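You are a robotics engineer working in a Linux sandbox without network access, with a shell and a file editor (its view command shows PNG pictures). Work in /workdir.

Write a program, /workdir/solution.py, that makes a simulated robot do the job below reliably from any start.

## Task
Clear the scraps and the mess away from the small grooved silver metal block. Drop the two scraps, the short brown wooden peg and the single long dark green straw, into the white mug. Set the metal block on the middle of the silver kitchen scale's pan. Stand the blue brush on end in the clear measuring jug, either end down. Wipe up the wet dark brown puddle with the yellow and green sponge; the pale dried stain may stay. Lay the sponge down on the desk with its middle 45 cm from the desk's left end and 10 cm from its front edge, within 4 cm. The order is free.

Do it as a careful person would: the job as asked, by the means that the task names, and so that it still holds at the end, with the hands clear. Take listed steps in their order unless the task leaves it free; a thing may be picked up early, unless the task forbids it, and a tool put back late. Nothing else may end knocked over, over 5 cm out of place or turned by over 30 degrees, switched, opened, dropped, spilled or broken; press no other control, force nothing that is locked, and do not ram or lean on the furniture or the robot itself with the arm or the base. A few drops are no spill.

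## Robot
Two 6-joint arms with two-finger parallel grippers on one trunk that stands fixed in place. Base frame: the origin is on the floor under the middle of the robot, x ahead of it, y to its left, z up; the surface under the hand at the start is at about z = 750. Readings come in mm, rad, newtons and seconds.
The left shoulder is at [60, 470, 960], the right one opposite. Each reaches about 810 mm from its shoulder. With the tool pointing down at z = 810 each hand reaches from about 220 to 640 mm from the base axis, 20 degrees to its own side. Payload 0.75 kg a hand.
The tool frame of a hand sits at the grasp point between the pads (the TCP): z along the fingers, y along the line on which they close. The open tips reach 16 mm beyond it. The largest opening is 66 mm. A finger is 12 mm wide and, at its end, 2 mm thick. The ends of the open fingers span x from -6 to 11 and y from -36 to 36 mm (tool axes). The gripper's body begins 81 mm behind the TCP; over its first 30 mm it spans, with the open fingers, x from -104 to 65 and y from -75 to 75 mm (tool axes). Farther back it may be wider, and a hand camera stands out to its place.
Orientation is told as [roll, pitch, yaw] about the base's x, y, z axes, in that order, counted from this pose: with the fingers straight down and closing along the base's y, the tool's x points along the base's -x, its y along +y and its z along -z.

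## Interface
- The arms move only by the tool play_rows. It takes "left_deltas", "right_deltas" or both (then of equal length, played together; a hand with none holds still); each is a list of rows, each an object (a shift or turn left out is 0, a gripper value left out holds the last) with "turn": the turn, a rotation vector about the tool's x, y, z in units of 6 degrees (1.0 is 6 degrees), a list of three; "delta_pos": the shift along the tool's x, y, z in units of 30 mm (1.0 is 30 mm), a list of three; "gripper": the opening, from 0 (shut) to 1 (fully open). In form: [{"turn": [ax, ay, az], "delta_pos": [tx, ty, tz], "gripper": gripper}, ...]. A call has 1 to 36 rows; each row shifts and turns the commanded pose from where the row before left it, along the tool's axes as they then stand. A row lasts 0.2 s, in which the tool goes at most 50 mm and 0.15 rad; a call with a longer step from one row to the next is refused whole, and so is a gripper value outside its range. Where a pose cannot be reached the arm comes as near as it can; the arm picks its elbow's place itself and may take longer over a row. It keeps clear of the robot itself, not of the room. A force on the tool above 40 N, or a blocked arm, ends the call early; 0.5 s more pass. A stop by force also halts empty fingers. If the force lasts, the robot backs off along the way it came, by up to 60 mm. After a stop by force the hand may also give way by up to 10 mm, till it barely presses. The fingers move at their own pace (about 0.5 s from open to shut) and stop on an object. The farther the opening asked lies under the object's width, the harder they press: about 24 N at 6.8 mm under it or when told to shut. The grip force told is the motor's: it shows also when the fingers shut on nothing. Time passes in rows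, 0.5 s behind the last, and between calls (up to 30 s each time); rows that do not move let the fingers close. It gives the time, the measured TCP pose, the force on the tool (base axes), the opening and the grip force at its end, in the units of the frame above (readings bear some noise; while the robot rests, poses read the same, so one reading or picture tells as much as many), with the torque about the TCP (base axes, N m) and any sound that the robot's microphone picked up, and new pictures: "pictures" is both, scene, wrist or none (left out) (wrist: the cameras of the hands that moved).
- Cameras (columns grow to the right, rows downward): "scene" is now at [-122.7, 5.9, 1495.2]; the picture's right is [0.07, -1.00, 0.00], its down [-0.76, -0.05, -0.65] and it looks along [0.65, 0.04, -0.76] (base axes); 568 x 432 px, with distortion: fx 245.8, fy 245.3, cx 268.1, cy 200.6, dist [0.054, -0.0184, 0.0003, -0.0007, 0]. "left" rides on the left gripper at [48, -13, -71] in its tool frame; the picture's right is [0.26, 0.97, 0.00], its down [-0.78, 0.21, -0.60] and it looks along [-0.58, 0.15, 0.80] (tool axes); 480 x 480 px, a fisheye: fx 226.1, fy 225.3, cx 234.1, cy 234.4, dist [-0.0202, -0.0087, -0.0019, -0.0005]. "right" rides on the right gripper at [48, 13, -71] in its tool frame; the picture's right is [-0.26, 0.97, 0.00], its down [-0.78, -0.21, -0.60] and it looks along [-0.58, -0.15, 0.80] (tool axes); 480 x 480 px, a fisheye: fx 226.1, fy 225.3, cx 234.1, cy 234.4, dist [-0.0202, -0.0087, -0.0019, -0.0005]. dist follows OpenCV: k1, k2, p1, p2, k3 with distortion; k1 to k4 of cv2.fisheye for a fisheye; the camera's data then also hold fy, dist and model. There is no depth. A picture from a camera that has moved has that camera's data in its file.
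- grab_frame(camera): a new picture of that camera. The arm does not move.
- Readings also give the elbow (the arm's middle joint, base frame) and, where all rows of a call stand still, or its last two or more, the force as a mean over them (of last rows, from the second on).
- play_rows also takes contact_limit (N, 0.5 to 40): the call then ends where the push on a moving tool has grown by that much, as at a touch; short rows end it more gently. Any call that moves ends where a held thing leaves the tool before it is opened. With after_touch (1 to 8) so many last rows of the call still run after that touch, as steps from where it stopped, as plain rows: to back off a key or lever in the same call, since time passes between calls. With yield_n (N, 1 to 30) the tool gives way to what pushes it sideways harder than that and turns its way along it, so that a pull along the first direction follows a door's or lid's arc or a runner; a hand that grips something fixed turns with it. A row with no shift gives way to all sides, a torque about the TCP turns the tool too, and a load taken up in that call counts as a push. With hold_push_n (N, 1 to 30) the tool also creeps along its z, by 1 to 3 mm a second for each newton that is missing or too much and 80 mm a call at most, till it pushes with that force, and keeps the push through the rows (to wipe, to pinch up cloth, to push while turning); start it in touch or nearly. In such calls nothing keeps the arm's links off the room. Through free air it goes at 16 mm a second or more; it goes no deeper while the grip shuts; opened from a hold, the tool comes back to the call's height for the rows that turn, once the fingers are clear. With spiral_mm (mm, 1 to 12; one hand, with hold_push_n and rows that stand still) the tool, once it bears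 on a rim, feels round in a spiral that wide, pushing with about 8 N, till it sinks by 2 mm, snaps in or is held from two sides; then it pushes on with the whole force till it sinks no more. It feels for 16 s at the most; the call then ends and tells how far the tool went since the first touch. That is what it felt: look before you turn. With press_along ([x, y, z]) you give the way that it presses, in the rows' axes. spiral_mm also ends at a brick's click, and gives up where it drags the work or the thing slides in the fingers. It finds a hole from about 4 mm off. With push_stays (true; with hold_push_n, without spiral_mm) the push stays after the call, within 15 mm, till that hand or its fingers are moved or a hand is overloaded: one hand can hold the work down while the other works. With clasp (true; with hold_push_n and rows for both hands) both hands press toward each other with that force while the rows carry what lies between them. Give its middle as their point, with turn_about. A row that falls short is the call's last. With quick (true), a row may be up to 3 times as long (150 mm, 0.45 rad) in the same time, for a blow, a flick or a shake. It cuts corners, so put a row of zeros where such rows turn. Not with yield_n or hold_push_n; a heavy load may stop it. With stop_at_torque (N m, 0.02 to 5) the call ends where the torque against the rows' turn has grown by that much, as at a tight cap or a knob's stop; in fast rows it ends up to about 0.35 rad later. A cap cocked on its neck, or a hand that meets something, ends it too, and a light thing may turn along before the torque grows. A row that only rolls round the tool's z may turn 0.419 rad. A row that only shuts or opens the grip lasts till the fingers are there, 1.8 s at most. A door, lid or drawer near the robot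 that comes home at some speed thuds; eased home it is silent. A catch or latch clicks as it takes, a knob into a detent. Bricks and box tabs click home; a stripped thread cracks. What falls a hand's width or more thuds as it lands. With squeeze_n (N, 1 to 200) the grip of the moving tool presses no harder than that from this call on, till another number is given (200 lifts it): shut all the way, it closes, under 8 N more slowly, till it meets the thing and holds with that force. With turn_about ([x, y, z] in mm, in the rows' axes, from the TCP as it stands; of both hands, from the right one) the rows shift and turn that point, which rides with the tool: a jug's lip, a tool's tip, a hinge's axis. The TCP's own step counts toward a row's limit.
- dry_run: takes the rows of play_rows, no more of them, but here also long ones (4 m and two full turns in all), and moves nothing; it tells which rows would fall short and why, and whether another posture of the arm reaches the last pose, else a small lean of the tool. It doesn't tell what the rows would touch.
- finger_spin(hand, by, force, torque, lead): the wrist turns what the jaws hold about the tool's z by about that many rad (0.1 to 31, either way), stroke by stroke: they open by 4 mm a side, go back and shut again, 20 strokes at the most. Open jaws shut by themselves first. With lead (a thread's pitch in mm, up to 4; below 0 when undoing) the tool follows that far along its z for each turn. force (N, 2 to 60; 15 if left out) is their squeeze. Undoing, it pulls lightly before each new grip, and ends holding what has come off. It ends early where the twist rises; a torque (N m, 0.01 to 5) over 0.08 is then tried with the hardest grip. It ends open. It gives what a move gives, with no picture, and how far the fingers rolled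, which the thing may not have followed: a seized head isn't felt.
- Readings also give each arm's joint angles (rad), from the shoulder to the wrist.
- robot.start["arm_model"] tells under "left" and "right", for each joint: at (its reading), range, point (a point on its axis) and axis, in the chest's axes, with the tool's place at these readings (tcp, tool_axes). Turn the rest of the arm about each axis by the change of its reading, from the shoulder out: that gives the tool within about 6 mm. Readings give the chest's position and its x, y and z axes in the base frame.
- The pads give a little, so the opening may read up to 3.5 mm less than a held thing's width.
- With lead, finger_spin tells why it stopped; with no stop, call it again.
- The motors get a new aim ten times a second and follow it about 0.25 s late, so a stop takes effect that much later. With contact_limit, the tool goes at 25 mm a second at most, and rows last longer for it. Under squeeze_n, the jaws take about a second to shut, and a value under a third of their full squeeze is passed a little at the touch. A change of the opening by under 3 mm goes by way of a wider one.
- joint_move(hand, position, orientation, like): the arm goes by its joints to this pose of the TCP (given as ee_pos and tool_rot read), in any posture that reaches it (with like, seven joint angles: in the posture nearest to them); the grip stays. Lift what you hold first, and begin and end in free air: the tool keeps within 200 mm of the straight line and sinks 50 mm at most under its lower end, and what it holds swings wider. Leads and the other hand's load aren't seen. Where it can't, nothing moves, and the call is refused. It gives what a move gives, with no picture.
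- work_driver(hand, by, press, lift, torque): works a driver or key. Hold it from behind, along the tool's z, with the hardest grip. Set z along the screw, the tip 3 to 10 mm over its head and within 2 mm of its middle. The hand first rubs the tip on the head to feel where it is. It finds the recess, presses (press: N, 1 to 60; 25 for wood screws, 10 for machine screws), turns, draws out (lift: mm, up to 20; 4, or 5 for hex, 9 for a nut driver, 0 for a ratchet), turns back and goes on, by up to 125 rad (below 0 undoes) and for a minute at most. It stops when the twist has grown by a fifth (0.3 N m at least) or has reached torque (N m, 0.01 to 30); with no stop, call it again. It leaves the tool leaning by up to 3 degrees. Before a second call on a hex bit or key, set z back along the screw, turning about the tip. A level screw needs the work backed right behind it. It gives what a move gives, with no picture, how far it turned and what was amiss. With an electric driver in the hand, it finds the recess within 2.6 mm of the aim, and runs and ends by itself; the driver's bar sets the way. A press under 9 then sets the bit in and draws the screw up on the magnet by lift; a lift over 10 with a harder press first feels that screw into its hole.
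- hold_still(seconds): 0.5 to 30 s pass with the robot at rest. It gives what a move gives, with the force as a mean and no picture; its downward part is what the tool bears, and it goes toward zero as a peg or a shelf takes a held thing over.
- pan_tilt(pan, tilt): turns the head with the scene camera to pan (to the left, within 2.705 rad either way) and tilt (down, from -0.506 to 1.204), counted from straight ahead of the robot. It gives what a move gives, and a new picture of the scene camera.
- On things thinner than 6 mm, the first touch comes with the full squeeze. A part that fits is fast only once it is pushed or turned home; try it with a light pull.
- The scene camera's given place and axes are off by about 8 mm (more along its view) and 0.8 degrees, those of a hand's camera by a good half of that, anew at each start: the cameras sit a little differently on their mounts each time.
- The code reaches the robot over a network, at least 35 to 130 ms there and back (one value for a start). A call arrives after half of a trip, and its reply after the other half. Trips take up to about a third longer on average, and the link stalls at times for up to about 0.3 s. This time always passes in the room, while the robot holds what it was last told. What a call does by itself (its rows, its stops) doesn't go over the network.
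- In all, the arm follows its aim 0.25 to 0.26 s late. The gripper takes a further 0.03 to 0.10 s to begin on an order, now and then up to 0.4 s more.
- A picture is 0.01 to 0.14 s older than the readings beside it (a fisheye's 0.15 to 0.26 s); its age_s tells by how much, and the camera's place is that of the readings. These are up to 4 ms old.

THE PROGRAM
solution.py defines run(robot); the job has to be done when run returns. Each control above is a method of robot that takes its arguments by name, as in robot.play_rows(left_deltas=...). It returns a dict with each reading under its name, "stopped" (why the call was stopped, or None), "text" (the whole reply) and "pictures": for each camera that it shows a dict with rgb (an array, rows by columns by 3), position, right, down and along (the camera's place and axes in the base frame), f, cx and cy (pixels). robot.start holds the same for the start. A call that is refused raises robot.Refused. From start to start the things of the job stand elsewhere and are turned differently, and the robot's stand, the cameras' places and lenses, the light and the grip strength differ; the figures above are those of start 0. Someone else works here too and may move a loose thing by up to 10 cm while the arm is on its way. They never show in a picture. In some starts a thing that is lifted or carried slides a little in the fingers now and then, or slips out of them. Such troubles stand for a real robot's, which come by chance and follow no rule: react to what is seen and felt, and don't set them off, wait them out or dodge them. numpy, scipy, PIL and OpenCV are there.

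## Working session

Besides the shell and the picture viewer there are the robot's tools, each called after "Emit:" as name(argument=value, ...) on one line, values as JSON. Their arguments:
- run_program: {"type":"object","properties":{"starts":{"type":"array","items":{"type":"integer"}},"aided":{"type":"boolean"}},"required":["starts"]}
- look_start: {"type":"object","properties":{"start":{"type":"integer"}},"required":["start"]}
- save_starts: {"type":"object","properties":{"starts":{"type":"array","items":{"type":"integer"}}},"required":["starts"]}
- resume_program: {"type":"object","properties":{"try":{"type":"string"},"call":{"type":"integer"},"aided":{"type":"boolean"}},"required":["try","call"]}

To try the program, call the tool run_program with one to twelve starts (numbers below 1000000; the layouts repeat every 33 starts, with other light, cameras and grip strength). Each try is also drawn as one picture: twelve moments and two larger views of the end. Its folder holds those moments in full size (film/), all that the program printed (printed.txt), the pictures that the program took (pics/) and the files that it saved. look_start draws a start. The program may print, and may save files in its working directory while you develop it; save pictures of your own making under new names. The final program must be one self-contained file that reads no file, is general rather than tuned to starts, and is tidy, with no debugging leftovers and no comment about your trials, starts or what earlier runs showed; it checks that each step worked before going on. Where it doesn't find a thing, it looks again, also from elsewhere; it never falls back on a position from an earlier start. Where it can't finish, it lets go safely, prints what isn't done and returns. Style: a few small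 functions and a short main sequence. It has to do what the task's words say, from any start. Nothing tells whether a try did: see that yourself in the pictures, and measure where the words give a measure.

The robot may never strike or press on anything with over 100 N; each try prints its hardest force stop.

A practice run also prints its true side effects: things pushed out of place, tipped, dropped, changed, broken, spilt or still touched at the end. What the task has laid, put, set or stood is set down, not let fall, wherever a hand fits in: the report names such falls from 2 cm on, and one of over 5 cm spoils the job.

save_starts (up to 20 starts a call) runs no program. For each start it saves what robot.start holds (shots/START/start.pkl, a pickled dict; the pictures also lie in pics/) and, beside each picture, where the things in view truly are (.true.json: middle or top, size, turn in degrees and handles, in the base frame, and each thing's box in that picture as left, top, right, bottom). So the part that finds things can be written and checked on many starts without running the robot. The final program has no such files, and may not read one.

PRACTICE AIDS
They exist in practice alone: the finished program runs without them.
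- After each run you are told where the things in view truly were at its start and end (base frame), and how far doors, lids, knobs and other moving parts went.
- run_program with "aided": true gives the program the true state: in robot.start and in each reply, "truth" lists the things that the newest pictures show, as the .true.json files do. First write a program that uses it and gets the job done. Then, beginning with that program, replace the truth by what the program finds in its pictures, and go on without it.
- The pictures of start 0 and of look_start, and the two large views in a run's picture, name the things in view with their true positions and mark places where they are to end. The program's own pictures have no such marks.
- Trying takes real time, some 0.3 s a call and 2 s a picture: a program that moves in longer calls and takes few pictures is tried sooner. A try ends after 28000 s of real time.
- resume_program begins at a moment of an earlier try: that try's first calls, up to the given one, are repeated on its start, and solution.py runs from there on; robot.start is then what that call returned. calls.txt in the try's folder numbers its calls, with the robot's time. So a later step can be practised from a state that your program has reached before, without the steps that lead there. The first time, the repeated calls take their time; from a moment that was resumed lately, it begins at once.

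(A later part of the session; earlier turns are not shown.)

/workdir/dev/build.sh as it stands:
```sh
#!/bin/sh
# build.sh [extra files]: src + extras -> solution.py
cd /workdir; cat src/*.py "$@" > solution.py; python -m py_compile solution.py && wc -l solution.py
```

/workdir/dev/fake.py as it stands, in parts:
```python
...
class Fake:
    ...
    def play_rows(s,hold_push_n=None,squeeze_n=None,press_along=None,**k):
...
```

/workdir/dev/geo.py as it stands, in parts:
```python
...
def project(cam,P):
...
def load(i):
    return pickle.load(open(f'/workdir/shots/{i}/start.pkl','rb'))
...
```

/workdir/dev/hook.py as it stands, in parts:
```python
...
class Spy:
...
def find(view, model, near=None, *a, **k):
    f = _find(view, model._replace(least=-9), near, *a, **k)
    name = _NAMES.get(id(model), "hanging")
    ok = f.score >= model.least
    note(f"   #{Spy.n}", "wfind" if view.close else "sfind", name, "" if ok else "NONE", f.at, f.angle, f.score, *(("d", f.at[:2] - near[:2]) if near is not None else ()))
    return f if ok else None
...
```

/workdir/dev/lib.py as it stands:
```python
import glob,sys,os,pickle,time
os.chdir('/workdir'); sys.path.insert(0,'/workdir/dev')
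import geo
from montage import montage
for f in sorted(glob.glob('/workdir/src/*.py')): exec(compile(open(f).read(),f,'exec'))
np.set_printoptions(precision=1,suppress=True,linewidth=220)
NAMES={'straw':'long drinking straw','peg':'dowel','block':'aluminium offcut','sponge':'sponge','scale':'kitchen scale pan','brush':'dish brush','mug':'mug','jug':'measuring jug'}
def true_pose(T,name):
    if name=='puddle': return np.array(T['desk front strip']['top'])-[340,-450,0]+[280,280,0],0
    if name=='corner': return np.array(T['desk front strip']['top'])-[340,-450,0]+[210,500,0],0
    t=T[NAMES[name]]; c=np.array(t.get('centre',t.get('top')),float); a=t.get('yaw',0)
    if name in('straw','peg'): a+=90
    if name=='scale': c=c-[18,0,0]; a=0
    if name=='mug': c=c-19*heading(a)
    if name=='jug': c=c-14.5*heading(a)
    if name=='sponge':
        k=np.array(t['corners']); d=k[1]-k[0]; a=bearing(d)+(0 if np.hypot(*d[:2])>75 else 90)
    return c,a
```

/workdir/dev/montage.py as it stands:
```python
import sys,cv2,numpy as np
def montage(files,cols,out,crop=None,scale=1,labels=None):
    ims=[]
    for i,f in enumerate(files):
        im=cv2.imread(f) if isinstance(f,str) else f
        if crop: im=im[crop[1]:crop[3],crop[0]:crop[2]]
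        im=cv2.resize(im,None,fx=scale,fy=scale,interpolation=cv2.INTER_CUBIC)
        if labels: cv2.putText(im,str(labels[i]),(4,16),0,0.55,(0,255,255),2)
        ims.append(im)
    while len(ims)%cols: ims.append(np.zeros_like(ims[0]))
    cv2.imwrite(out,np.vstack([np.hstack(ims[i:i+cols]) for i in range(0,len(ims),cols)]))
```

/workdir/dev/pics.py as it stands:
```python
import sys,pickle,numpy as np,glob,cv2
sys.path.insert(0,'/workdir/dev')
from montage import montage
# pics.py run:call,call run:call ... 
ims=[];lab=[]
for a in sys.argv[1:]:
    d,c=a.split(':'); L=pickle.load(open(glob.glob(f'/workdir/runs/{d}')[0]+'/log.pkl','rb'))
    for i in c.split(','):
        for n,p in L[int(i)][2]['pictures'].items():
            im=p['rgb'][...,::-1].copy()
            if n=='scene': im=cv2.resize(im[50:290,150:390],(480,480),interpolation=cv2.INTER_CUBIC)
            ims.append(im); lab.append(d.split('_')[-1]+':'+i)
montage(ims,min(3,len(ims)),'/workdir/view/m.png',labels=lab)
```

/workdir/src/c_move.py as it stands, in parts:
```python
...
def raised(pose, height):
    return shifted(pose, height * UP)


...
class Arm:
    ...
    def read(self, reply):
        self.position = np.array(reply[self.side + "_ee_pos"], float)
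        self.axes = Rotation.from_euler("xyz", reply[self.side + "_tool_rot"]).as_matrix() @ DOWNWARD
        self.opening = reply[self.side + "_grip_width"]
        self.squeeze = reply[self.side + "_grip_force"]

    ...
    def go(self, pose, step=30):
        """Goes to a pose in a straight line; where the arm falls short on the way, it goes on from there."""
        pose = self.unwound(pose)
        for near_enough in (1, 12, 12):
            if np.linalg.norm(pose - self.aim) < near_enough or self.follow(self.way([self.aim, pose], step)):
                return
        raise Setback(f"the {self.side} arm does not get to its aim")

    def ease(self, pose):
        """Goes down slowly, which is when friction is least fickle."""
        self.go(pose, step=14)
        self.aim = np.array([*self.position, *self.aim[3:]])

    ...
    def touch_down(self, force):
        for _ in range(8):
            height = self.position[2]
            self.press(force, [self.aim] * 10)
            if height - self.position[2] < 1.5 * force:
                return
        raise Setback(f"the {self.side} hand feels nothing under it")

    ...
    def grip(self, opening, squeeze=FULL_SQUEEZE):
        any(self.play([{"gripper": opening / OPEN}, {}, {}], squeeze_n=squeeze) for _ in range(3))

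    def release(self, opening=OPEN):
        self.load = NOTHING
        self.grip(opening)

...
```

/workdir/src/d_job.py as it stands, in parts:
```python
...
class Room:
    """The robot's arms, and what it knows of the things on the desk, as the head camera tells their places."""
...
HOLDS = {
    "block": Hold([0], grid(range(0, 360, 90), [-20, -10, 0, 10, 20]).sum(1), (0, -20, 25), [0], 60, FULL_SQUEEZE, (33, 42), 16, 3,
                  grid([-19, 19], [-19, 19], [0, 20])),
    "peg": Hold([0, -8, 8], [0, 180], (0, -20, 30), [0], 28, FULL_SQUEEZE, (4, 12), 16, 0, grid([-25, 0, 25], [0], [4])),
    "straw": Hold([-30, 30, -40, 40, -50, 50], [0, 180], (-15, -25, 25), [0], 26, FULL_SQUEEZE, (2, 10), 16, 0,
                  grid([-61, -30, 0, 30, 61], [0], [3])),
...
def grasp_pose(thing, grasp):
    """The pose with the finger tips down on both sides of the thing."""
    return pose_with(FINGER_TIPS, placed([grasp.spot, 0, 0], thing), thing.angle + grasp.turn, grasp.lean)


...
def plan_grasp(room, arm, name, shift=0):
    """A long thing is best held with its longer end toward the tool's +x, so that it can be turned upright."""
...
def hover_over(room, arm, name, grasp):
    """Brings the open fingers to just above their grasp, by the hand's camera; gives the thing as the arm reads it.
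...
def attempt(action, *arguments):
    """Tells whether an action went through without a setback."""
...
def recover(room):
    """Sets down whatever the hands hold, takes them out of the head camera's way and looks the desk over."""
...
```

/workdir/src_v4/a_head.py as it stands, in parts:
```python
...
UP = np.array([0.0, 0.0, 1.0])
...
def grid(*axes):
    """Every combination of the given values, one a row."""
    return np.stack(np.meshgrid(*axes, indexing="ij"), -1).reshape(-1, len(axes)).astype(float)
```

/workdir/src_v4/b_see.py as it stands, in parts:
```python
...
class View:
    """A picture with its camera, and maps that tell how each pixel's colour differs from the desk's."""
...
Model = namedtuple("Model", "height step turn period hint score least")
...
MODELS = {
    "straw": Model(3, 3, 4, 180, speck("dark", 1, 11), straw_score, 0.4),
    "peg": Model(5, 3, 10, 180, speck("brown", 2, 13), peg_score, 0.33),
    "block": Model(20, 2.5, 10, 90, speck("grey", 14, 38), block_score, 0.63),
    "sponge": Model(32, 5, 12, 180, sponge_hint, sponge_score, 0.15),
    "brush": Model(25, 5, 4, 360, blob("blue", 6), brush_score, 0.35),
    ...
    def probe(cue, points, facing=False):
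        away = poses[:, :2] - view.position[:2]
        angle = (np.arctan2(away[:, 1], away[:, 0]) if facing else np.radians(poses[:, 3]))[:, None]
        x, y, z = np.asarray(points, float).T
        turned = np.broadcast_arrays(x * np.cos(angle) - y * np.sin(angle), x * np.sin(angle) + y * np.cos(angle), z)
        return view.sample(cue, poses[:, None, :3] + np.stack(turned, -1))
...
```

View /workdir/view/m.png

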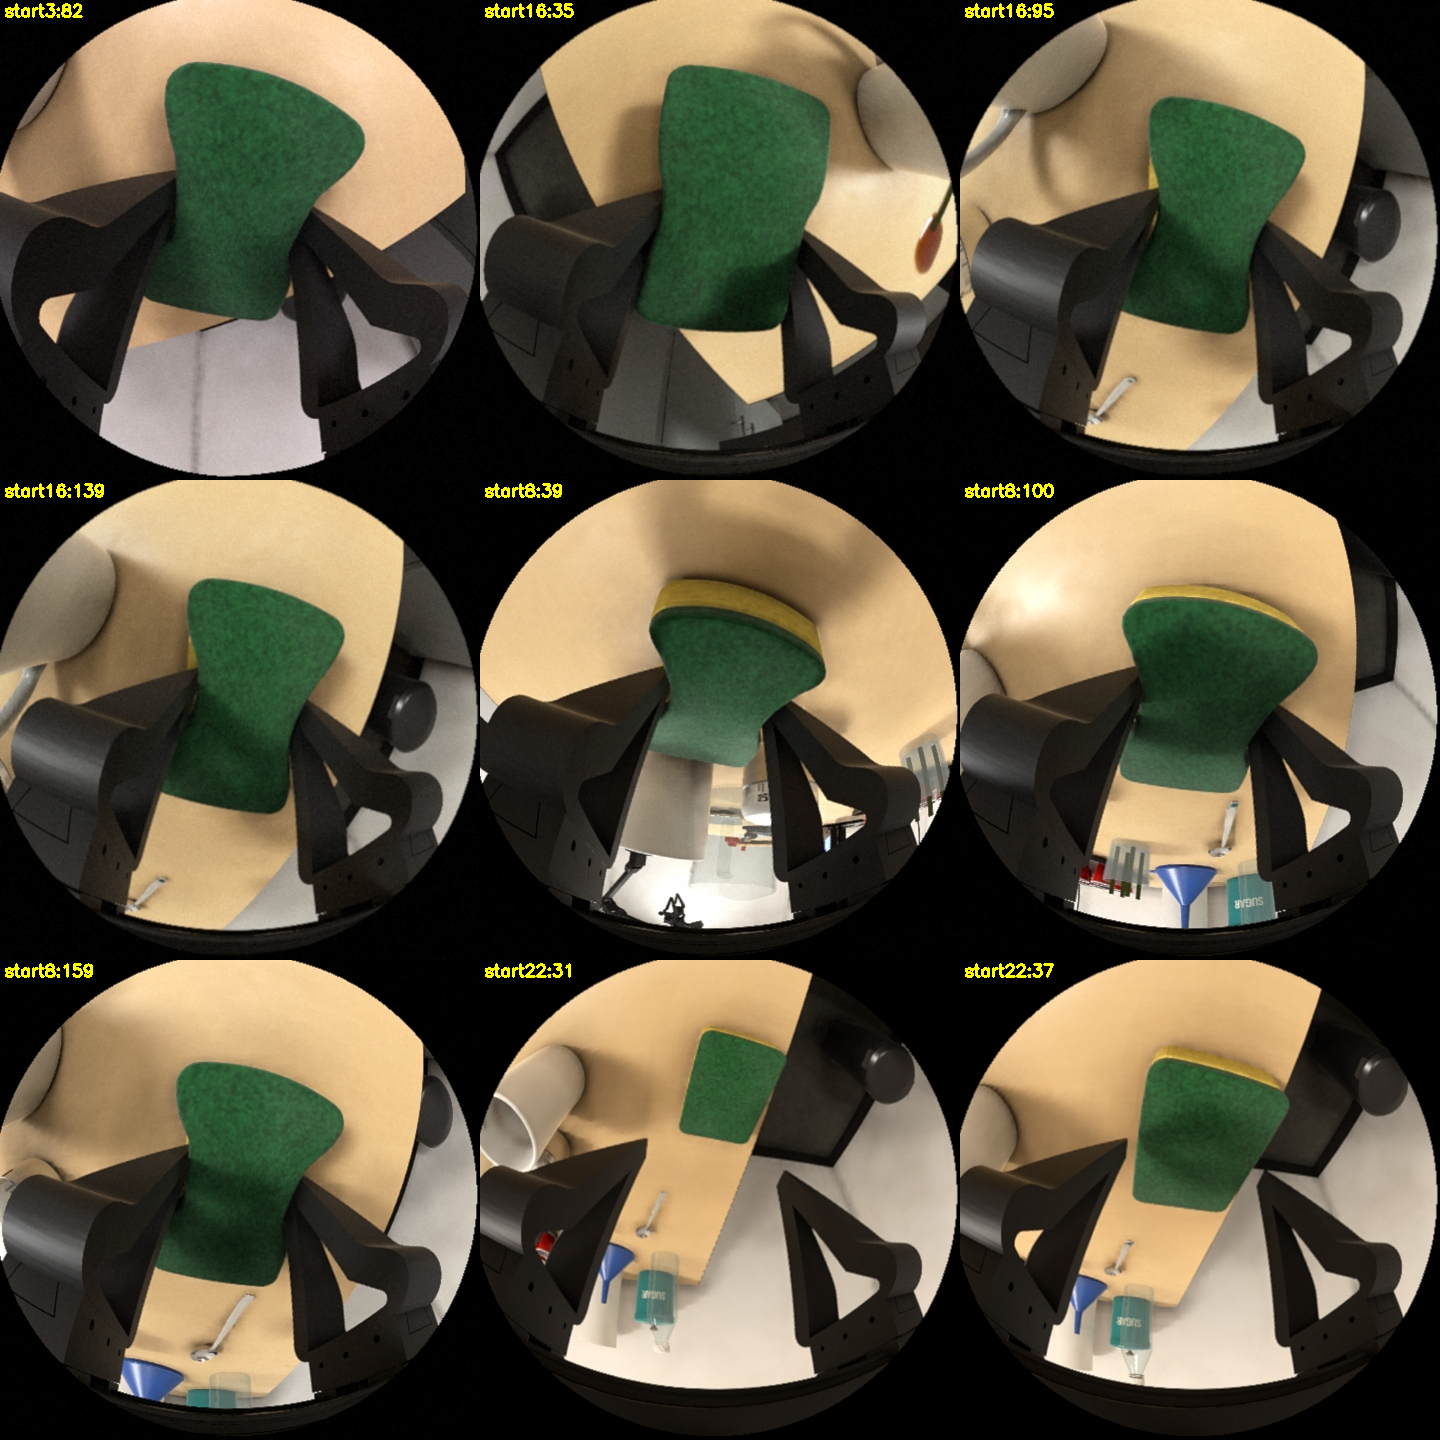

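```bash
cd /workdir; cat > dev/x3.py <<'E'
import builtins
def _run(robot):
    def show(r, cam=True):
        r2 = robot.grab_frame(camera="left")
        builtins.print(r["left_grip_width"], r["left_grip_force"], r["left_ee_pos"], r["stopped"], [(t["centre"], t["top_z"]) for t in r2.get("truth", []) if "sponge" in t["name"]])
    r = robot.hold_still(seconds=0.5); show(r)
    axes = Rotation.from_euler("xyz", r["left_tool_rot"]).as_matrix() @ np.diag([-1.0, 1.0, -1.0])
    show(robot.play_rows(left_deltas=[{"gripper": 1}, {}, {}], squeeze_n=200))
    for k in range(4):
        show(robot.play_rows(left_deltas=[{"delta_pos": list(10 * UP @ axes / 30)}] * 2))
E
dev/build.sh dev/hook.py dev/x3.py
```

```text
1209 solution.py
```

Emit:
resume_program(try="024_start3", call=89, aided=true)

```text
start 3: the program ran to its end; ended at 170 s after 12 calls; force stops 0; side effects: none; picture: runs/025_start3/film.png
truly, at the start (base frame, mm): dowel middle [414.0, -25.0, 754.0], turned -90.0 degrees; mug middle [484.0, 216.0, 797.0], turned -85.0 degrees; long drinking straw middle [369.0, 168.0, 753.0], turned 20.0 degrees; aluminium offcut middle [425.0, 39.0, 760.0], turned -160.0 degrees; kitchen scale pan top [448.0, -160.0, 768.0], turned -90.0 degrees; dish brush middle [290.0, 10.0, 770.0], turned -90.0 degrees; measuring jug middle [603.0, 72.0, 822.0], turned -177.0 degrees; sponge middle [437.0, 352.0, 766.0]; desk front strip top [390.0, -500.0, 750.0], turned -90.0 degrees; kitchen scale tare button middle [344.0, -215.0, 769.0], slid to -0.0 (shut 0.0, open 2.0); kitchen scale middle [430.0, -160.0, 759.0], turned -90.0 degrees; dial middle [590.0, 200.0, 798.0], turned to 0.0 degrees (shut 0.0, open 355.0)
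truly, at the end (base frame, mm): dowel middle [414.0, -25.0, 754.0], turned -90.0 degrees; mug middle [484.0, 216.0, 797.0], turned -85.0 degrees; long drinking straw middle [369.0, 168.0, 753.0], turned 20.0 degrees; aluminium offcut middle [425.0, 39.0, 760.0], turned -160.0 degrees; kitchen scale pan top [448.0, -160.0, 768.0], turned -90.0 degrees; dish brush middle [290.0, 10.0, 770.0], turned -90.0 degrees; measuring jug middle [603.0, 72.0, 822.0], turned -177.0 degrees; sponge middle [443.0, 335.0, 766.0]; desk front strip top [390.0, -500.0, 750.0], turned -90.0 degrees; dial middle [590.0, 200.0, 798.0], turned to 0.0 degrees (shut 0.0, open 355.0); kitchen timer middle [590.0, 200.0, 767.0], turned -90.0 degrees; teaspoon middle [730.0, 330.0, 757.0], turned -20.0 degrees; short stirring straw middle [738.0, 188.0, 794.0], turned -90.0 degrees; straw pot middle [750.0, 200.0, 780.0], turned -90.0 degrees; short stirring straw middle [762.0, 188.0, 794.0], turned -90.0 degrees; kitchen scale tare button middle [344.0, -215.0, 769.0], slid to -0.0 (shut 0.0, open 2.0)
truly, parts that move: kitchen scale tare button slides from 0 (shut) to 2 (open) mm: -0 at the start, -0 to -0 on the way, -0 at the end; dial turns from 0 (shut) to 355 (open) degrees: 0 at the start, 0 to 0 on the way, 0 at the end; control key slides from 0 (shut) to 3 (open) mm: -0 at the start, -0 to -0 on the way, -0 at the end; function key slides from 0 (shut) to 3 (open) mm: -0 at the start, -0 to -0 on the way, -0 at the end; alt key slides from 0 (shut) to 3 (open) mm: -0 at the start, -0 to -0 on the way, -0 at the end; shift key slides from 0 (shut) to 3 (open) mm: -0 at the start, -0 to -0 on the way, -0 at the end; top desk pedestal drawer slides from 0 (shut) to 455 (open) mm: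 0 at the start, 0 to 0 on the way, 0 at the end
33.2 9.0 [437.4, 325.1, 778.7] None [([437.0, 323.0, 767.0], 783.0)]
65.9 0.1 [436.6, 325.6, 775.6] None [([437.0, 323.0, 766.0], 782.0)]
65.9 0.2 [430.6, 327.9, 779.7] None [([433.0, 323.0, 766.0], 782.0)]
65.9 0.0 [428.2, 328.9, 798.7] None [([432.0, 323.0, 767.0], 784.0)]
65.9 0.0 [427.7, 329.2, 819.3] None [([437.0, 329.0, 778.0], 805.0)]
65.9 0.1 [428.4, 329.0, 838.6] None [([443.0, 335.0, 766.0], 782.0)]
```

```bash
cd /workdir; python3 dev/pics.py 025_start3:2,4,6,8,10,12
```

```text
(no output)
```

View /workdir/view/m.png

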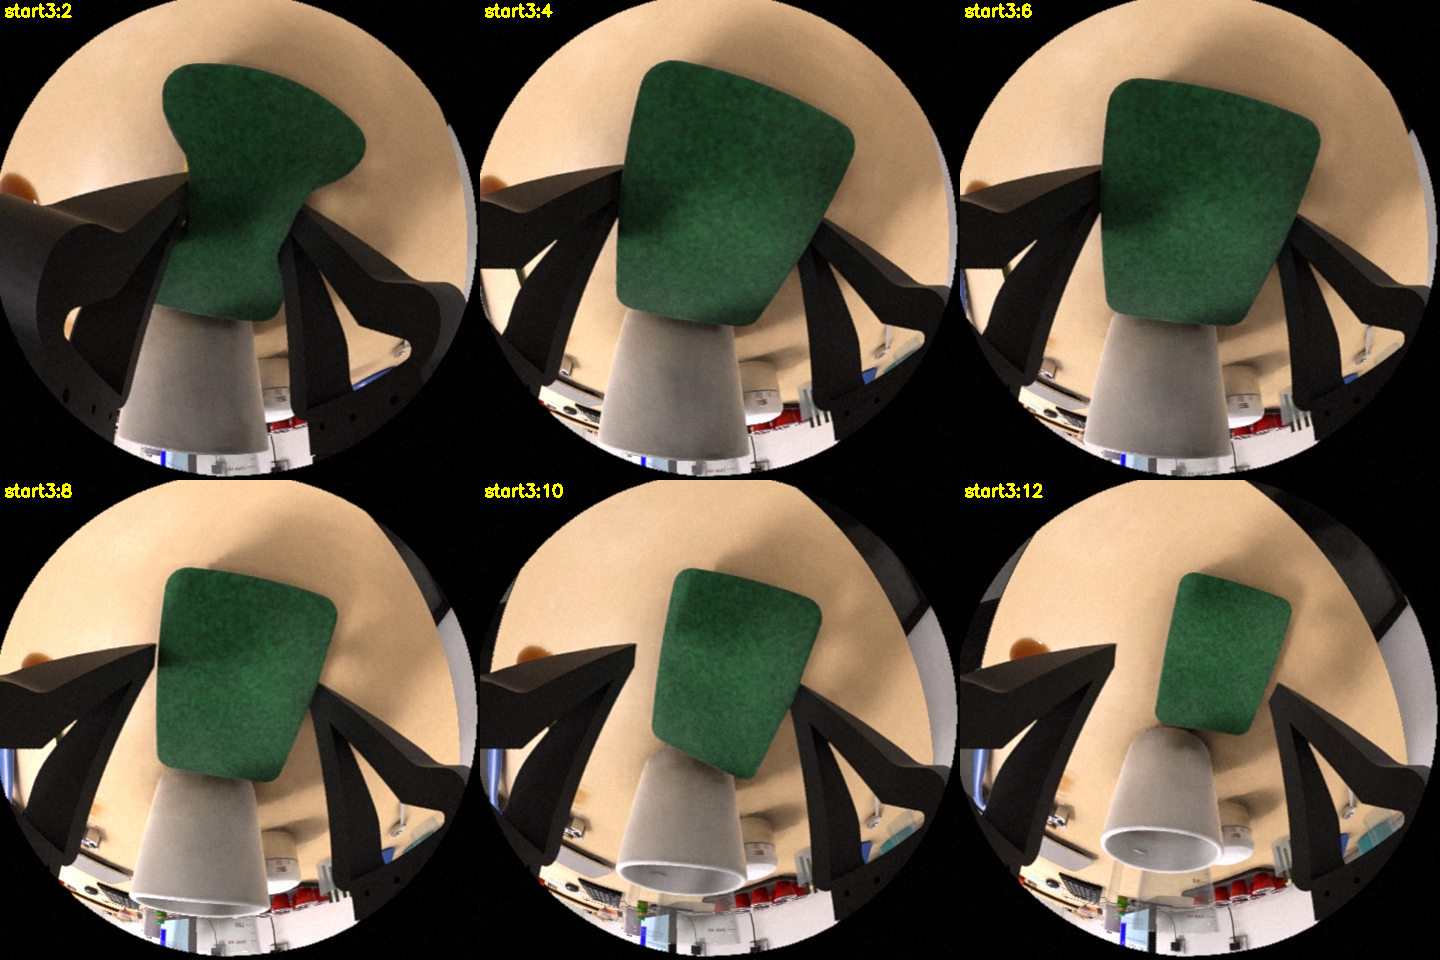

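```bash
cd /workdir; cat > dev/x3.py <<'E'
import builtins
def _run(robot):
    calls = pickle.load(open("/workdir/runs/024_start22/log.pkl", "rb"))
    for i in range(40, 56):
        r = robot.play_rows(**calls[i][1])
        if i in (41, 44, 45, 46, 47, 48, 49, 51, 53):
            r2 = robot.grab_frame(camera="left")
            builtins.print(i, r["left_grip_width"], r["left_grip_force"], r["left_ee_pos"], np.degrees(r["left_tool_rot"]), [(t["centre"], t["top_z"]) for t in r2.get("truth", []) if "sponge" in t["name"]])
E
python3 - <<'E'
import pickle,re
L=pickle.load(open('/workdir/runs/024_start22/log.pkl','rb'))
import numpy as np
def clean(k): return {a:[{x:[float(v) for v in y] for x,y in r.items()} for r in b] for a,b in k.items()}
s=open('/workdir/dev/x3.py').read().replace('pickle.load(open("/workdir/runs/024_start22/log.pkl", "rb"))',repr({i:(0,clean(L[i][1])) for i in range(40,56)}))
open('/workdir/dev/x3.py','w').write(s)
E
dev/build.sh dev/hook.py dev/x3.py
```

```text
1207 solution.py
```

Emit:
resume_program(try="024_start22", call=39, aided=true)

```text
start 22: the program ran to its end; ended at 82 s after 25 calls; force stops 0; side effects: sponge was laid on the spill, not wiped over it; picture: runs/026_start22/film.png
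truly, at the start (base frame, mm): dowel middle [364.0, 75.0, 754.0], turned -90.0 degrees; mug middle [446.0, 315.0, 797.0], turned -101.0 degrees; long drinking straw middle [319.0, 268.0, 753.0], turned 20.0 degrees; aluminium offcut middle [368.0, 159.0, 760.0], turned -31.0 degrees; kitchen scale pan top [398.0, -60.0, 768.0], turned -90.0 degrees; dish brush middle [240.0, 110.0, 770.0], turned -90.0 degrees; measuring jug middle [528.0, 150.0, 822.0], turned -3.0 degrees; sponge middle [454.0, 433.0, 766.0]; desk front strip top [340.0, -400.0, 750.0], turned -90.0 degrees; dial middle [540.0, 300.0, 798.0], turned to 0.0 degrees (shut 0.0, open 355.0); kitchen timer middle [540.0, 300.0, 767.0], turned -90.0 degrees
truly, at the end (base frame, mm): dowel middle [364.0, 75.0, 754.0], turned -90.0 degrees; mug middle [446.0, 315.0, 797.0], turned -101.0 degrees; long drinking straw middle [319.0, 268.0, 753.0], turned 20.0 degrees; aluminium offcut middle [368.0, 159.0, 760.0], turned -31.0 degrees; kitchen scale pan top [398.0, -60.0, 768.0], turned -90.0 degrees; dish brush middle [240.0, 110.0, 770.0], turned -90.0 degrees; measuring jug middle [528.0, 150.0, 822.0], turned -3.0 degrees; sponge middle [456.0, 475.0, 783.0]; desk front strip top [340.0, -400.0, 750.0], turned -90.0 degrees; dial middle [540.0, 300.0, 798.0], turned to 0.0 degrees (shut 0.0, open 355.0); kitchen timer middle [540.0, 300.0, 767.0], turned -90.0 degrees; teaspoon middle [680.0, 430.0, 757.0], turned -20.0 degrees; straw pot middle [700.0, 300.0, 780.0], turned -90.0 degrees; short stirring straw middle [712.0, 312.0, 794.0], turned -90.0 degrees; drink bottle middle [850.0, 450.0, 856.0], turned -90.0 degrees; alt key middle [522.0, -365.0, 770.0], slid to -0.0 (shut 0.0, open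 3.0)
truly, parts that move: dial turns from 0 (shut) to 355 (open) degrees: 0 at the start, 0 to 0 on the way, 0 at the end; alt key slides from 0 (shut) to 3 (open) mm: -0 at the start, -0 to -0 on the way, -0 at the end; function key slides from 0 (shut) to 3 (open) mm: -0 at the start, -0 to -0 on the way, -0 at the end; control key slides from 0 (shut) to 3 (open) mm: -0 at the start, -0 to -0 on the way, -0 at the end; space key slides from 0 (shut) to 3 (open) mm: -0 at the start, -0 to -0 on the way, -0 at the end; letter z key slides from 0 (shut) to 3 (open) mm: -0 at the start, -0 to -0 on the way, -0 at the end; letter x key slides from 0 (shut) to 3 (open) mm: -0 at the start, -0 to -0 on the way, -0 at the end
41 65.5 0.1 [442.2, 525.1, 817.6] [-26.8  -8.6  11.8] [([449.0, 503.0, 766.0], 782.0)]
44 65.5 0.0 [443.4, 527.8, 797.7] [-26.8  -8.8  11.4] [([449.0, 503.0, 766.0], 782.0)]
45 65.8 0.2 [445.5, 528.8, 792.3] [-26.7  -9.3  11.6] [([449.0, 503.0, 766.0], 782.0)]
46 65.5 0.0 [445.2, 523.5, 789.9] [-26.7  -9.4  11.9] [([449.0, 501.0, 767.0], 785.0)]
47 65.5 0.0 [444.2, 514.6, 787.1] [-26.8  -9.3  12. ] [([448.0, 495.0, 771.0], 795.0)]
48 65.8 0.7 [443.2, 508.3, 786.4] [-26.9  -8.7  11.9] [([447.0, 490.0, 775.0], 805.0)]
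49 65.8 0.1 [442.6, 503.5, 783.6] [-23.6  -8.3  11.6] [([447.0, 485.0, 776.0], 810.0)]
51 65.8 0.9 [443.7, 497.2, 783.5] [-15.9  -7.9  10. ] [([450.0, 478.0, 779.0], 814.0)]
53 65.5 0.0 [445.1, 490.7, 779.2] [-8.1 -8.   9. ] [([456.0, 475.0, 783.0], 815.0)]
```

```bash
cd /workdir; python3 dev/pics.py 026_start22:3,7,9,11,13,15,17,20,23
```

```text
(no output)
```

View /workdir/view/m.png

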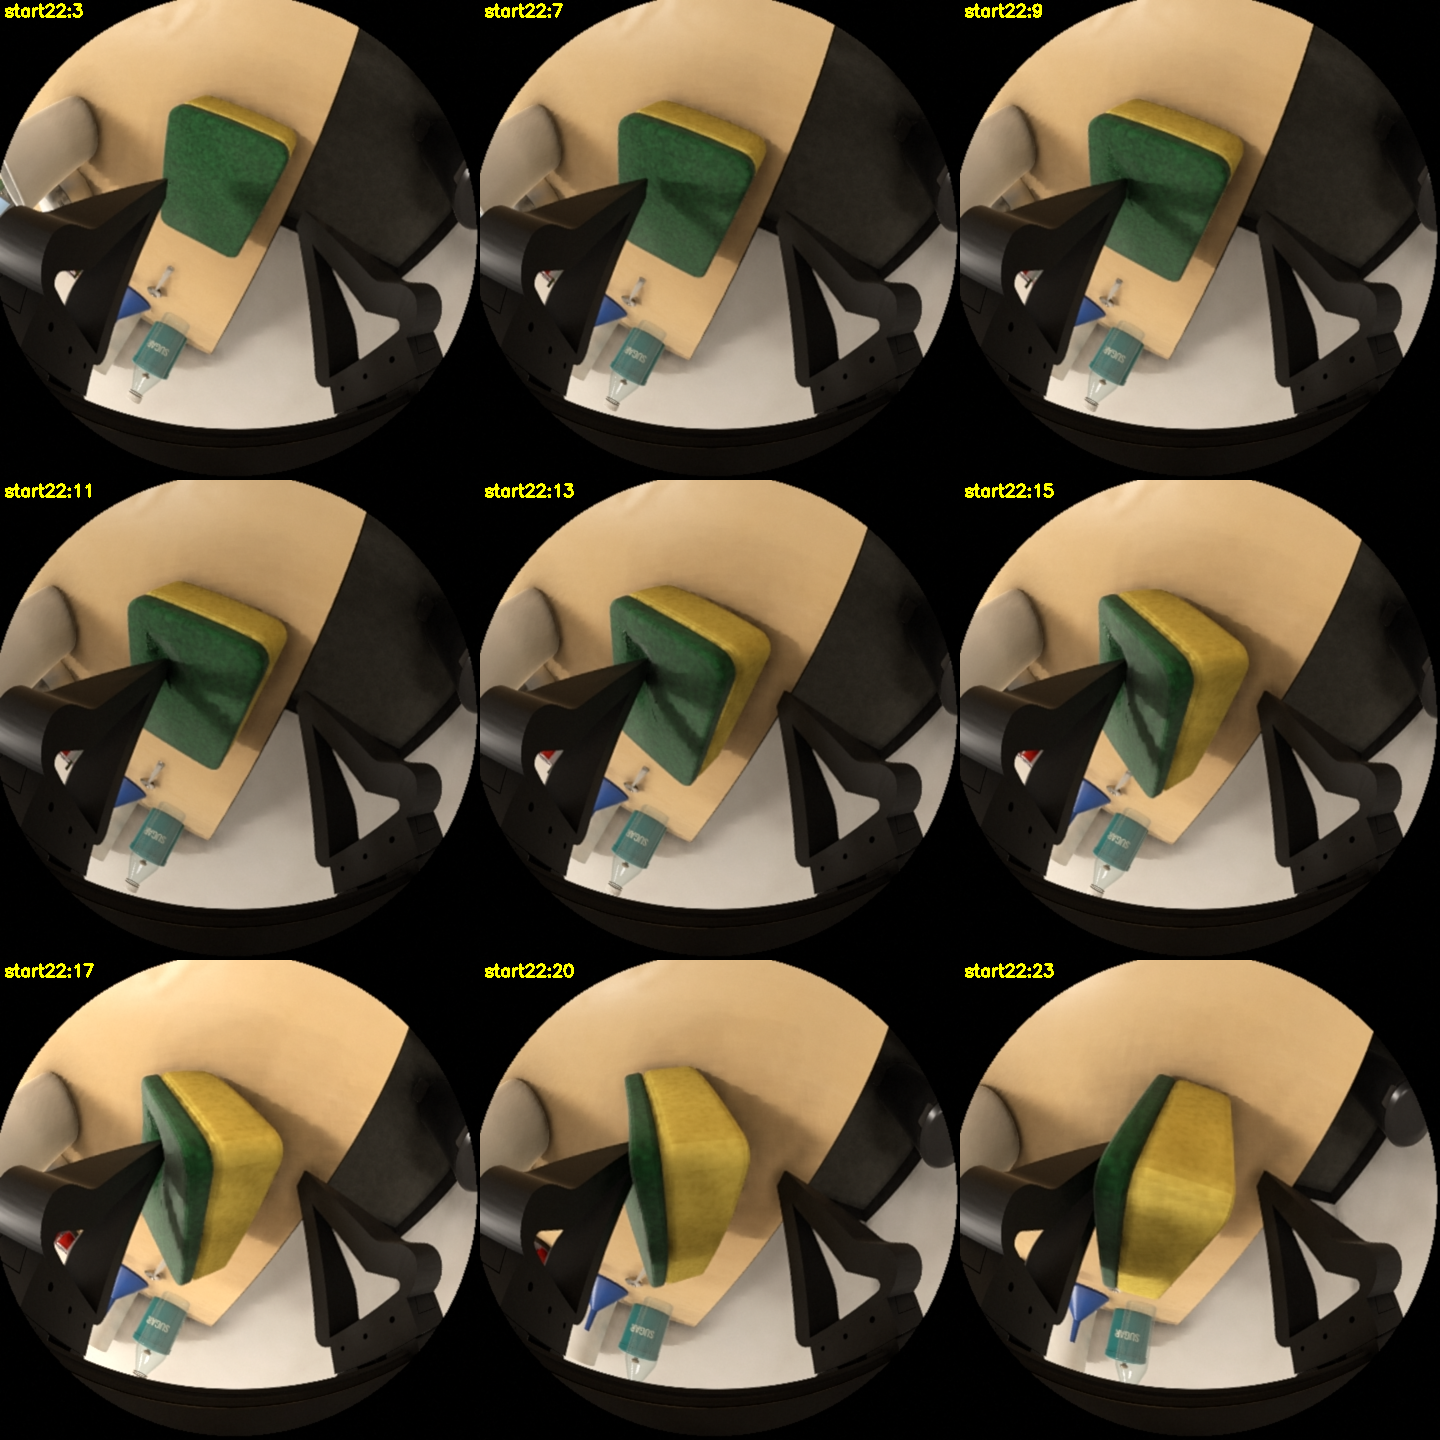

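```bash
cd /workdir; cat > dev/x5.py <<'E'
import builtins
def _run(robot):
    room = Room(robot); recover(room); arm = room.left
    HOLDS["sponge"] = HOLDS["sponge"]._replace(rolls=[0])
    for opening, push, squeeze in ((44, 4, 12), (36, 4, 12), (50, 4, 12), (40, 6, 20), (30, 4, 20)):
        def step():
            grasp = plan_grasp(room, arm, "sponge").detail
            arm.release()
            thing = hover_over(room, arm, "sponge", grasp)
            arm.grip(opening)
            pose = grasp_pose(thing, grasp)
            arm.ease(raised(pose, 40))
            arm.touch_down(push); z = arm.position[2] - pose[2]
            arm.grip(0, squeeze); w = (arm.opening, arm.squeeze)
            robot.grab_frame(camera="left"); n = Spy.n
            try: arm.go(raised(arm.aim, 50), step=10)
            except Setback as e: builtins.print(e)
            r = robot.hold_still(seconds=3); arm.read(r)
            r = robot.grab_frame(camera="left")
            builtins.print(n, Spy.n, opening, push, squeeze, "z", round(z), w, (arm.opening, arm.squeeze), [(t["centre"], t["top_z"]) for t in r.get("truth", []) if "sponge" in t["name"]])
            arm.ease(raised(arm.aim, -25)); arm.touch_down(2); arm.release(50); arm.go(raised(arm.aim, 60))
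        attempt(step)
        recover(room)
E
dev/build.sh dev/hook.py dev/x5.py
```

```text
1222 solution.py
```

Emit:
run_program(starts=[20], aided=true)

```text
start 20: the program ran to its end; ended at 241 s after 128 calls; force stops 0; side effects: sponge was laid on the spill, not wiped over it; picture: runs/027_start20/film.png
truly, at the start (base frame, mm): dowel middle [364.0, 25.0, 754.0], turned -90.0 degrees; mug middle [490.0, 361.0, 797.0], turned 92.0 degrees; long drinking straw middle [319.0, 218.0, 753.0], turned 20.0 degrees; aluminium offcut middle [351.0, 99.0, 760.0], turned 138.0 degrees; kitchen scale pan top [398.0, -110.0, 768.0], turned -90.0 degrees; dish brush middle [240.0, 60.0, 770.0], turned -90.0 degrees; measuring jug middle [527.0, 102.0, 822.0], turned 143.0 degrees; sponge middle [299.0, 404.0, 766.0]; desk front strip top [340.0, -450.0, 750.0], turned -90.0 degrees; kitchen scale tare button middle [294.0, -165.0, 769.0], slid to -0.0 (shut 0.0, open 2.0); kitchen scale middle [380.0, -110.0, 759.0], turned -90.0 degrees; dial middle [540.0, 250.0, 798.0], turned to 0.0 degrees (shut 0.0, open 355.0); kitchen timer middle [540.0, 250.0, 767.0], turned -90.0 degrees; short stirring straw middle [688.0, 262.0, 794.0], turned -90.0 degrees
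truly, at the end (base frame, mm): dowel middle [364.0, 25.0, 754.0], turned -90.0 degrees; mug middle [490.0, 361.0, 797.0], turned 92.0 degrees; long drinking straw middle [319.0, 218.0, 753.0], turned 20.0 degrees; aluminium offcut middle [351.0, 99.0, 760.0], turned 138.0 degrees; kitchen scale pan top [398.0, -110.0, 768.0], turned -90.0 degrees; dish brush middle [240.0, 60.0, 770.0], turned -90.0 degrees; measuring jug middle [527.0, 102.0, 822.0], turned 143.0 degrees; sponge middle [271.0, 438.0, 766.0]; desk front strip top [340.0, -450.0, 750.0], turned -90.0 degrees; control key middle [505.0, -368.0, 770.0], slid to -0.0 (shut 0.0, open 3.0); function key middle [514.0, -392.0, 770.0], slid to -0.0 (shut 0.0, open 3.0); alt key middle [522.0, -415.0, 770.0], slid to -0.0 (shut 0.0, open 3.0); shift key middle [525.0, -368.0, 771.0], slid to -0.0 (shut 0.0, open 3.0); kitchen scale tare button middle [294.0, -165.0, 769.0], slid to -0.0 (shut 0.0, open 2.0); letter z key middle [536.0, -397.0, 771.0], slid to -0.0 (shut 0.0, open 3.0); letter x key middle [542.0, -415.0, 771.0], slid to -0.0 (shut 0.0, open 3.0)
truly, parts that move: kitchen scale tare button slides from 0 (shut) to 2 (open) mm: -0 at the start, -0 to -0 on the way, -0 at the end; dial turns from 0 (shut) to 355 (open) degrees: 0 at the start, 0 to 0 on the way, 0 at the end; control key slides from 0 (shut) to 3 (open) mm: -0 at the start, -0 to -0 on the way, -0 at the end; function key slides from 0 (shut) to 3 (open) mm: -0 at the start, -0 to -0 on the way, -0 at the end; alt key slides from 0 (shut) to 3 (open) mm: -0 at the start, -0 to -0 on the way, -0 at the end; shift key slides from 0 (shut) to 3 (open) mm: -0 at the start, -0 to -0 on the way, -0 at the end; letter z key slides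 from 0 (shut) to 3 (open) mm: -0 at the start, -0 to -0 on the way, -0 at the end; letter x key slides from 0 (shut) to 3 (open) mm: -0 at the start, -0 to -0 on the way, -0 at the end
the left arm was stopped in row 4 (left hand): the held thing left the tool; the commanded pose is now the measured one
17 20 44 4 12 z 27 (0.0, 26.2) (0.0, 25.3) [([294.0, 406.0, 766.0], 782.0)]
the left arm was stopped in row 4 (left hand): the held thing left the tool; the commanded pose is now the measured one
41 44 36 4 12 z 28 (0.0, 25.9) (0.0, 25.8) [([272.0, 401.0, 766.0], 782.0)]
the left arm was stopped in row 4 (left hand): the held thing left the tool; the commanded pose is now the measured one
65 68 50 4 12 z 28 (0.0, 16.8) (0.0, 16.2) [([273.0, 413.0, 766.0], 782.0)]
the left arm was stopped in row 5 (left hand): the held thing left the tool; the commanded pose is now the measured one
89 92 40 6 20 z 25 (0.0, 3.1) (0.0, 0.0) [([272.0, 422.0, 766.0], 782.0)]
113 116 30 4 20 z 28 (0.0, 7.4) (0.0, 7.5) [([273.0, 437.0, 766.0], 782.0)]
```

```bash
cd /workdir; cat dev/geo.py | head -40; cat > dev/t_edge.py <<'E'
from lib import *
def box(size, margin):
    half=np.array(size)/2+margin
    pts=grid([-1,0,1],[-1,0,1],[-1,0,1]); pts=pts[(pts!=0).sum(1)>=2]
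    return pts*half-[0,0,size[2]/2]
def box_score(size):
    def score(probe):
        def sp(p): return np.maximum(probe("green",p),probe("yellow",p))
        return sp(box(size,-5)).mean(-1)-sp(box(size,4)).mean(-1)
    return score
ST=Model(62,5,12,180,sponge_hint,box_score((90,32,62)),-1)
FL=Model(32,5,12,180,sponge_hint,box_score((90,60,32)),-1)
def show(tag,v,near=None):
    a=find(v,ST,near); b=find(v,FL,near); c=find(v,MODELS['sponge']._replace(least=-1),near)
    print(tag,'stand',a.at,round(a.angle),round(a.score,2),'| flatbox',b.at,round(b.score,2),'| old',c.at,round(c.score,2),flush=True)
if __name__=='__main__':
  ims=[]
  for d,cs in (('021_start16',[146,166,151,176,179]),('021_start8',[176,197,181]),('024_start22',[3,64,69,72]),):
    L=pickle.load(open(f'runs/{d}/log.pkl','rb'))
    for c in cs:
        for n,p in L[c][2]['pictures'].items():
            v=View(p); show(f'{d} {c} {n}',v)
            m=np.dstack([v.maps['yellow'],v.maps['green'],0*v.maps['green']])*255; im=p['rgb']
            if n=='scene':
                x,y=[int(t) for t in v.project(np.array([440,440,780.]))]
                m,im=[cv2.resize(t[y-40:y+40,x-40:x+40].astype(np.uint8),(240,240),interpolation=cv2.INTER_CUBIC) for t in(m,im)]
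            else: m,im=[cv2.resize(t.astype(np.uint8),(240,240)) for t in(m,im)]
            ims+=[im[...,::-1].copy(),m[...,::-1].copy()]
  montage(ims,6,'view/m.png')
E
cd dev; python3 t_edge.py
```

```text
import numpy as np, cv2, json, pickle
def project(cam,P):
    P=np.asarray(P,float)
    d=P-np.asarray(cam['position'],float)
    x=d@np.asarray(cam['right']);y=d@np.asarray(cam['down']);z=d@np.asarray(cam['along'])
    k=cam['dist']
    if cam['model']=='fisheye':
        r=np.hypot(x,y)+1e-9; th=np.arctan2(r,z)
        td=th*(1+k[0]*th**2+k[1]*th**4+k[2]*th**6+k[3]*th**8)
        u,v=td*x/r,td*y/r
    else:
        a,b=x/z,y/z; r2=a*a+b*b
        g=1+k[0]*r2+k[1]*r2**2+k[4]*r2**3
        u=a*g+2*k[2]*a*b+k[3]*(r2+2*a*a); v=b*g+k[2]*(r2+2*b*b)+2*k[3]*a*b
    return np.stack([cam['cx']+cam['f']*u,cam['cy']+cam['fy']*v],-1)
def topview(cam,z=750,x=(180,720),y=(-300,620),res=1.0):
    xs=np.arange(x[1],x[0],-res); ys=np.arange(y[1],y[0],-res)
    X,Y=np.meshgrid(xs,ys,indexing='ij')
    uv=project(cam,np.stack([X,Y,np.full_like(X,z)],-1)).astype(np.float32)
    return cv2.remap(cam['rgb'],uv[...,0],uv[...,1],cv2.INTER_CUBIC)
def load(i):
    return pickle.load(open(f'/workdir/shots/{i}/start.pkl','rb'))
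def truth(i):
    T={}
    for c in ['scene','left','right']:
        for t in json.load(open(f'/workdir/shots/{i}/pics/000_{c}.true.json'))['things']: T[t['name']]=t
    return T
021_start16 146 scene stand [ 713.9 -320.   750. ] -22 0.34 | flatbox [421.2 516.9 750. ] 0.35 | old [415.5 511.9 750. ] 0.33
021_start16 166 scene stand [ 713.8 -320.   750. ] -22 0.35 | flatbox [436.8 525.2 750. ] 0.28 | old [ 703.9 -279.5  750. ] 0.11
021_start16 151 left stand [424.4 518.5 750. ] -43 0.58 | flatbox [413.1 506.4 750. ] 0.72 | old [414.4 508.4 750. ] 0.76
021_start16 176 left stand [415.8 518.4 750. ] -20 0.44 | flatbox [420.5 543.2 750. ] 0.32 | old [387.4 506.6 750. ] 0.24
021_start16 179 left stand [414.8 516.1 750. ] -27 0.43 | flatbox [423.5 517.2 750. ] 0.36 | old [431.1 566.  750. ] 0.23
021_start8 176 scene stand [486.1 335.  750. ] 70 0.24 | flatbox [509.6 369.6 750. ] 0.22 | old [502.8 351.9 750. ] 0.36
021_start8 197 scene stand [500.2 360.  750. ] 76 0.17 | flatbox [519.  371.9 750. ] 0.17 | old [ 319.4 -141.   750. ] 0.0
021_start8 181 left stand [470.5 369.8 750. ] 65 0.42 | flatbox [479.8 360.6 750. ] 0.59 | old [485.2 366.5 750. ] 0.68
024_start22 3 scene stand [435.2 425.6 750. ] -11 0.25 | flatbox [462.9 437.5 750. ] 0.27 | old [458.1 432.8 750. ] 0.37
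024_start22 64 scene stand [460.8 482.1 750. ] 15 0.21 | flatbox [486.6 492.5 750. ] 0.21 | old [477.8 460.  750. ] 0.11
024_start22 72 left stand [440.6 470.2 750. ] 6 0.44 | flatbox [441.2 475.6 750. ] 0.38 | old [436.  480.2 750. ] 0.19
```

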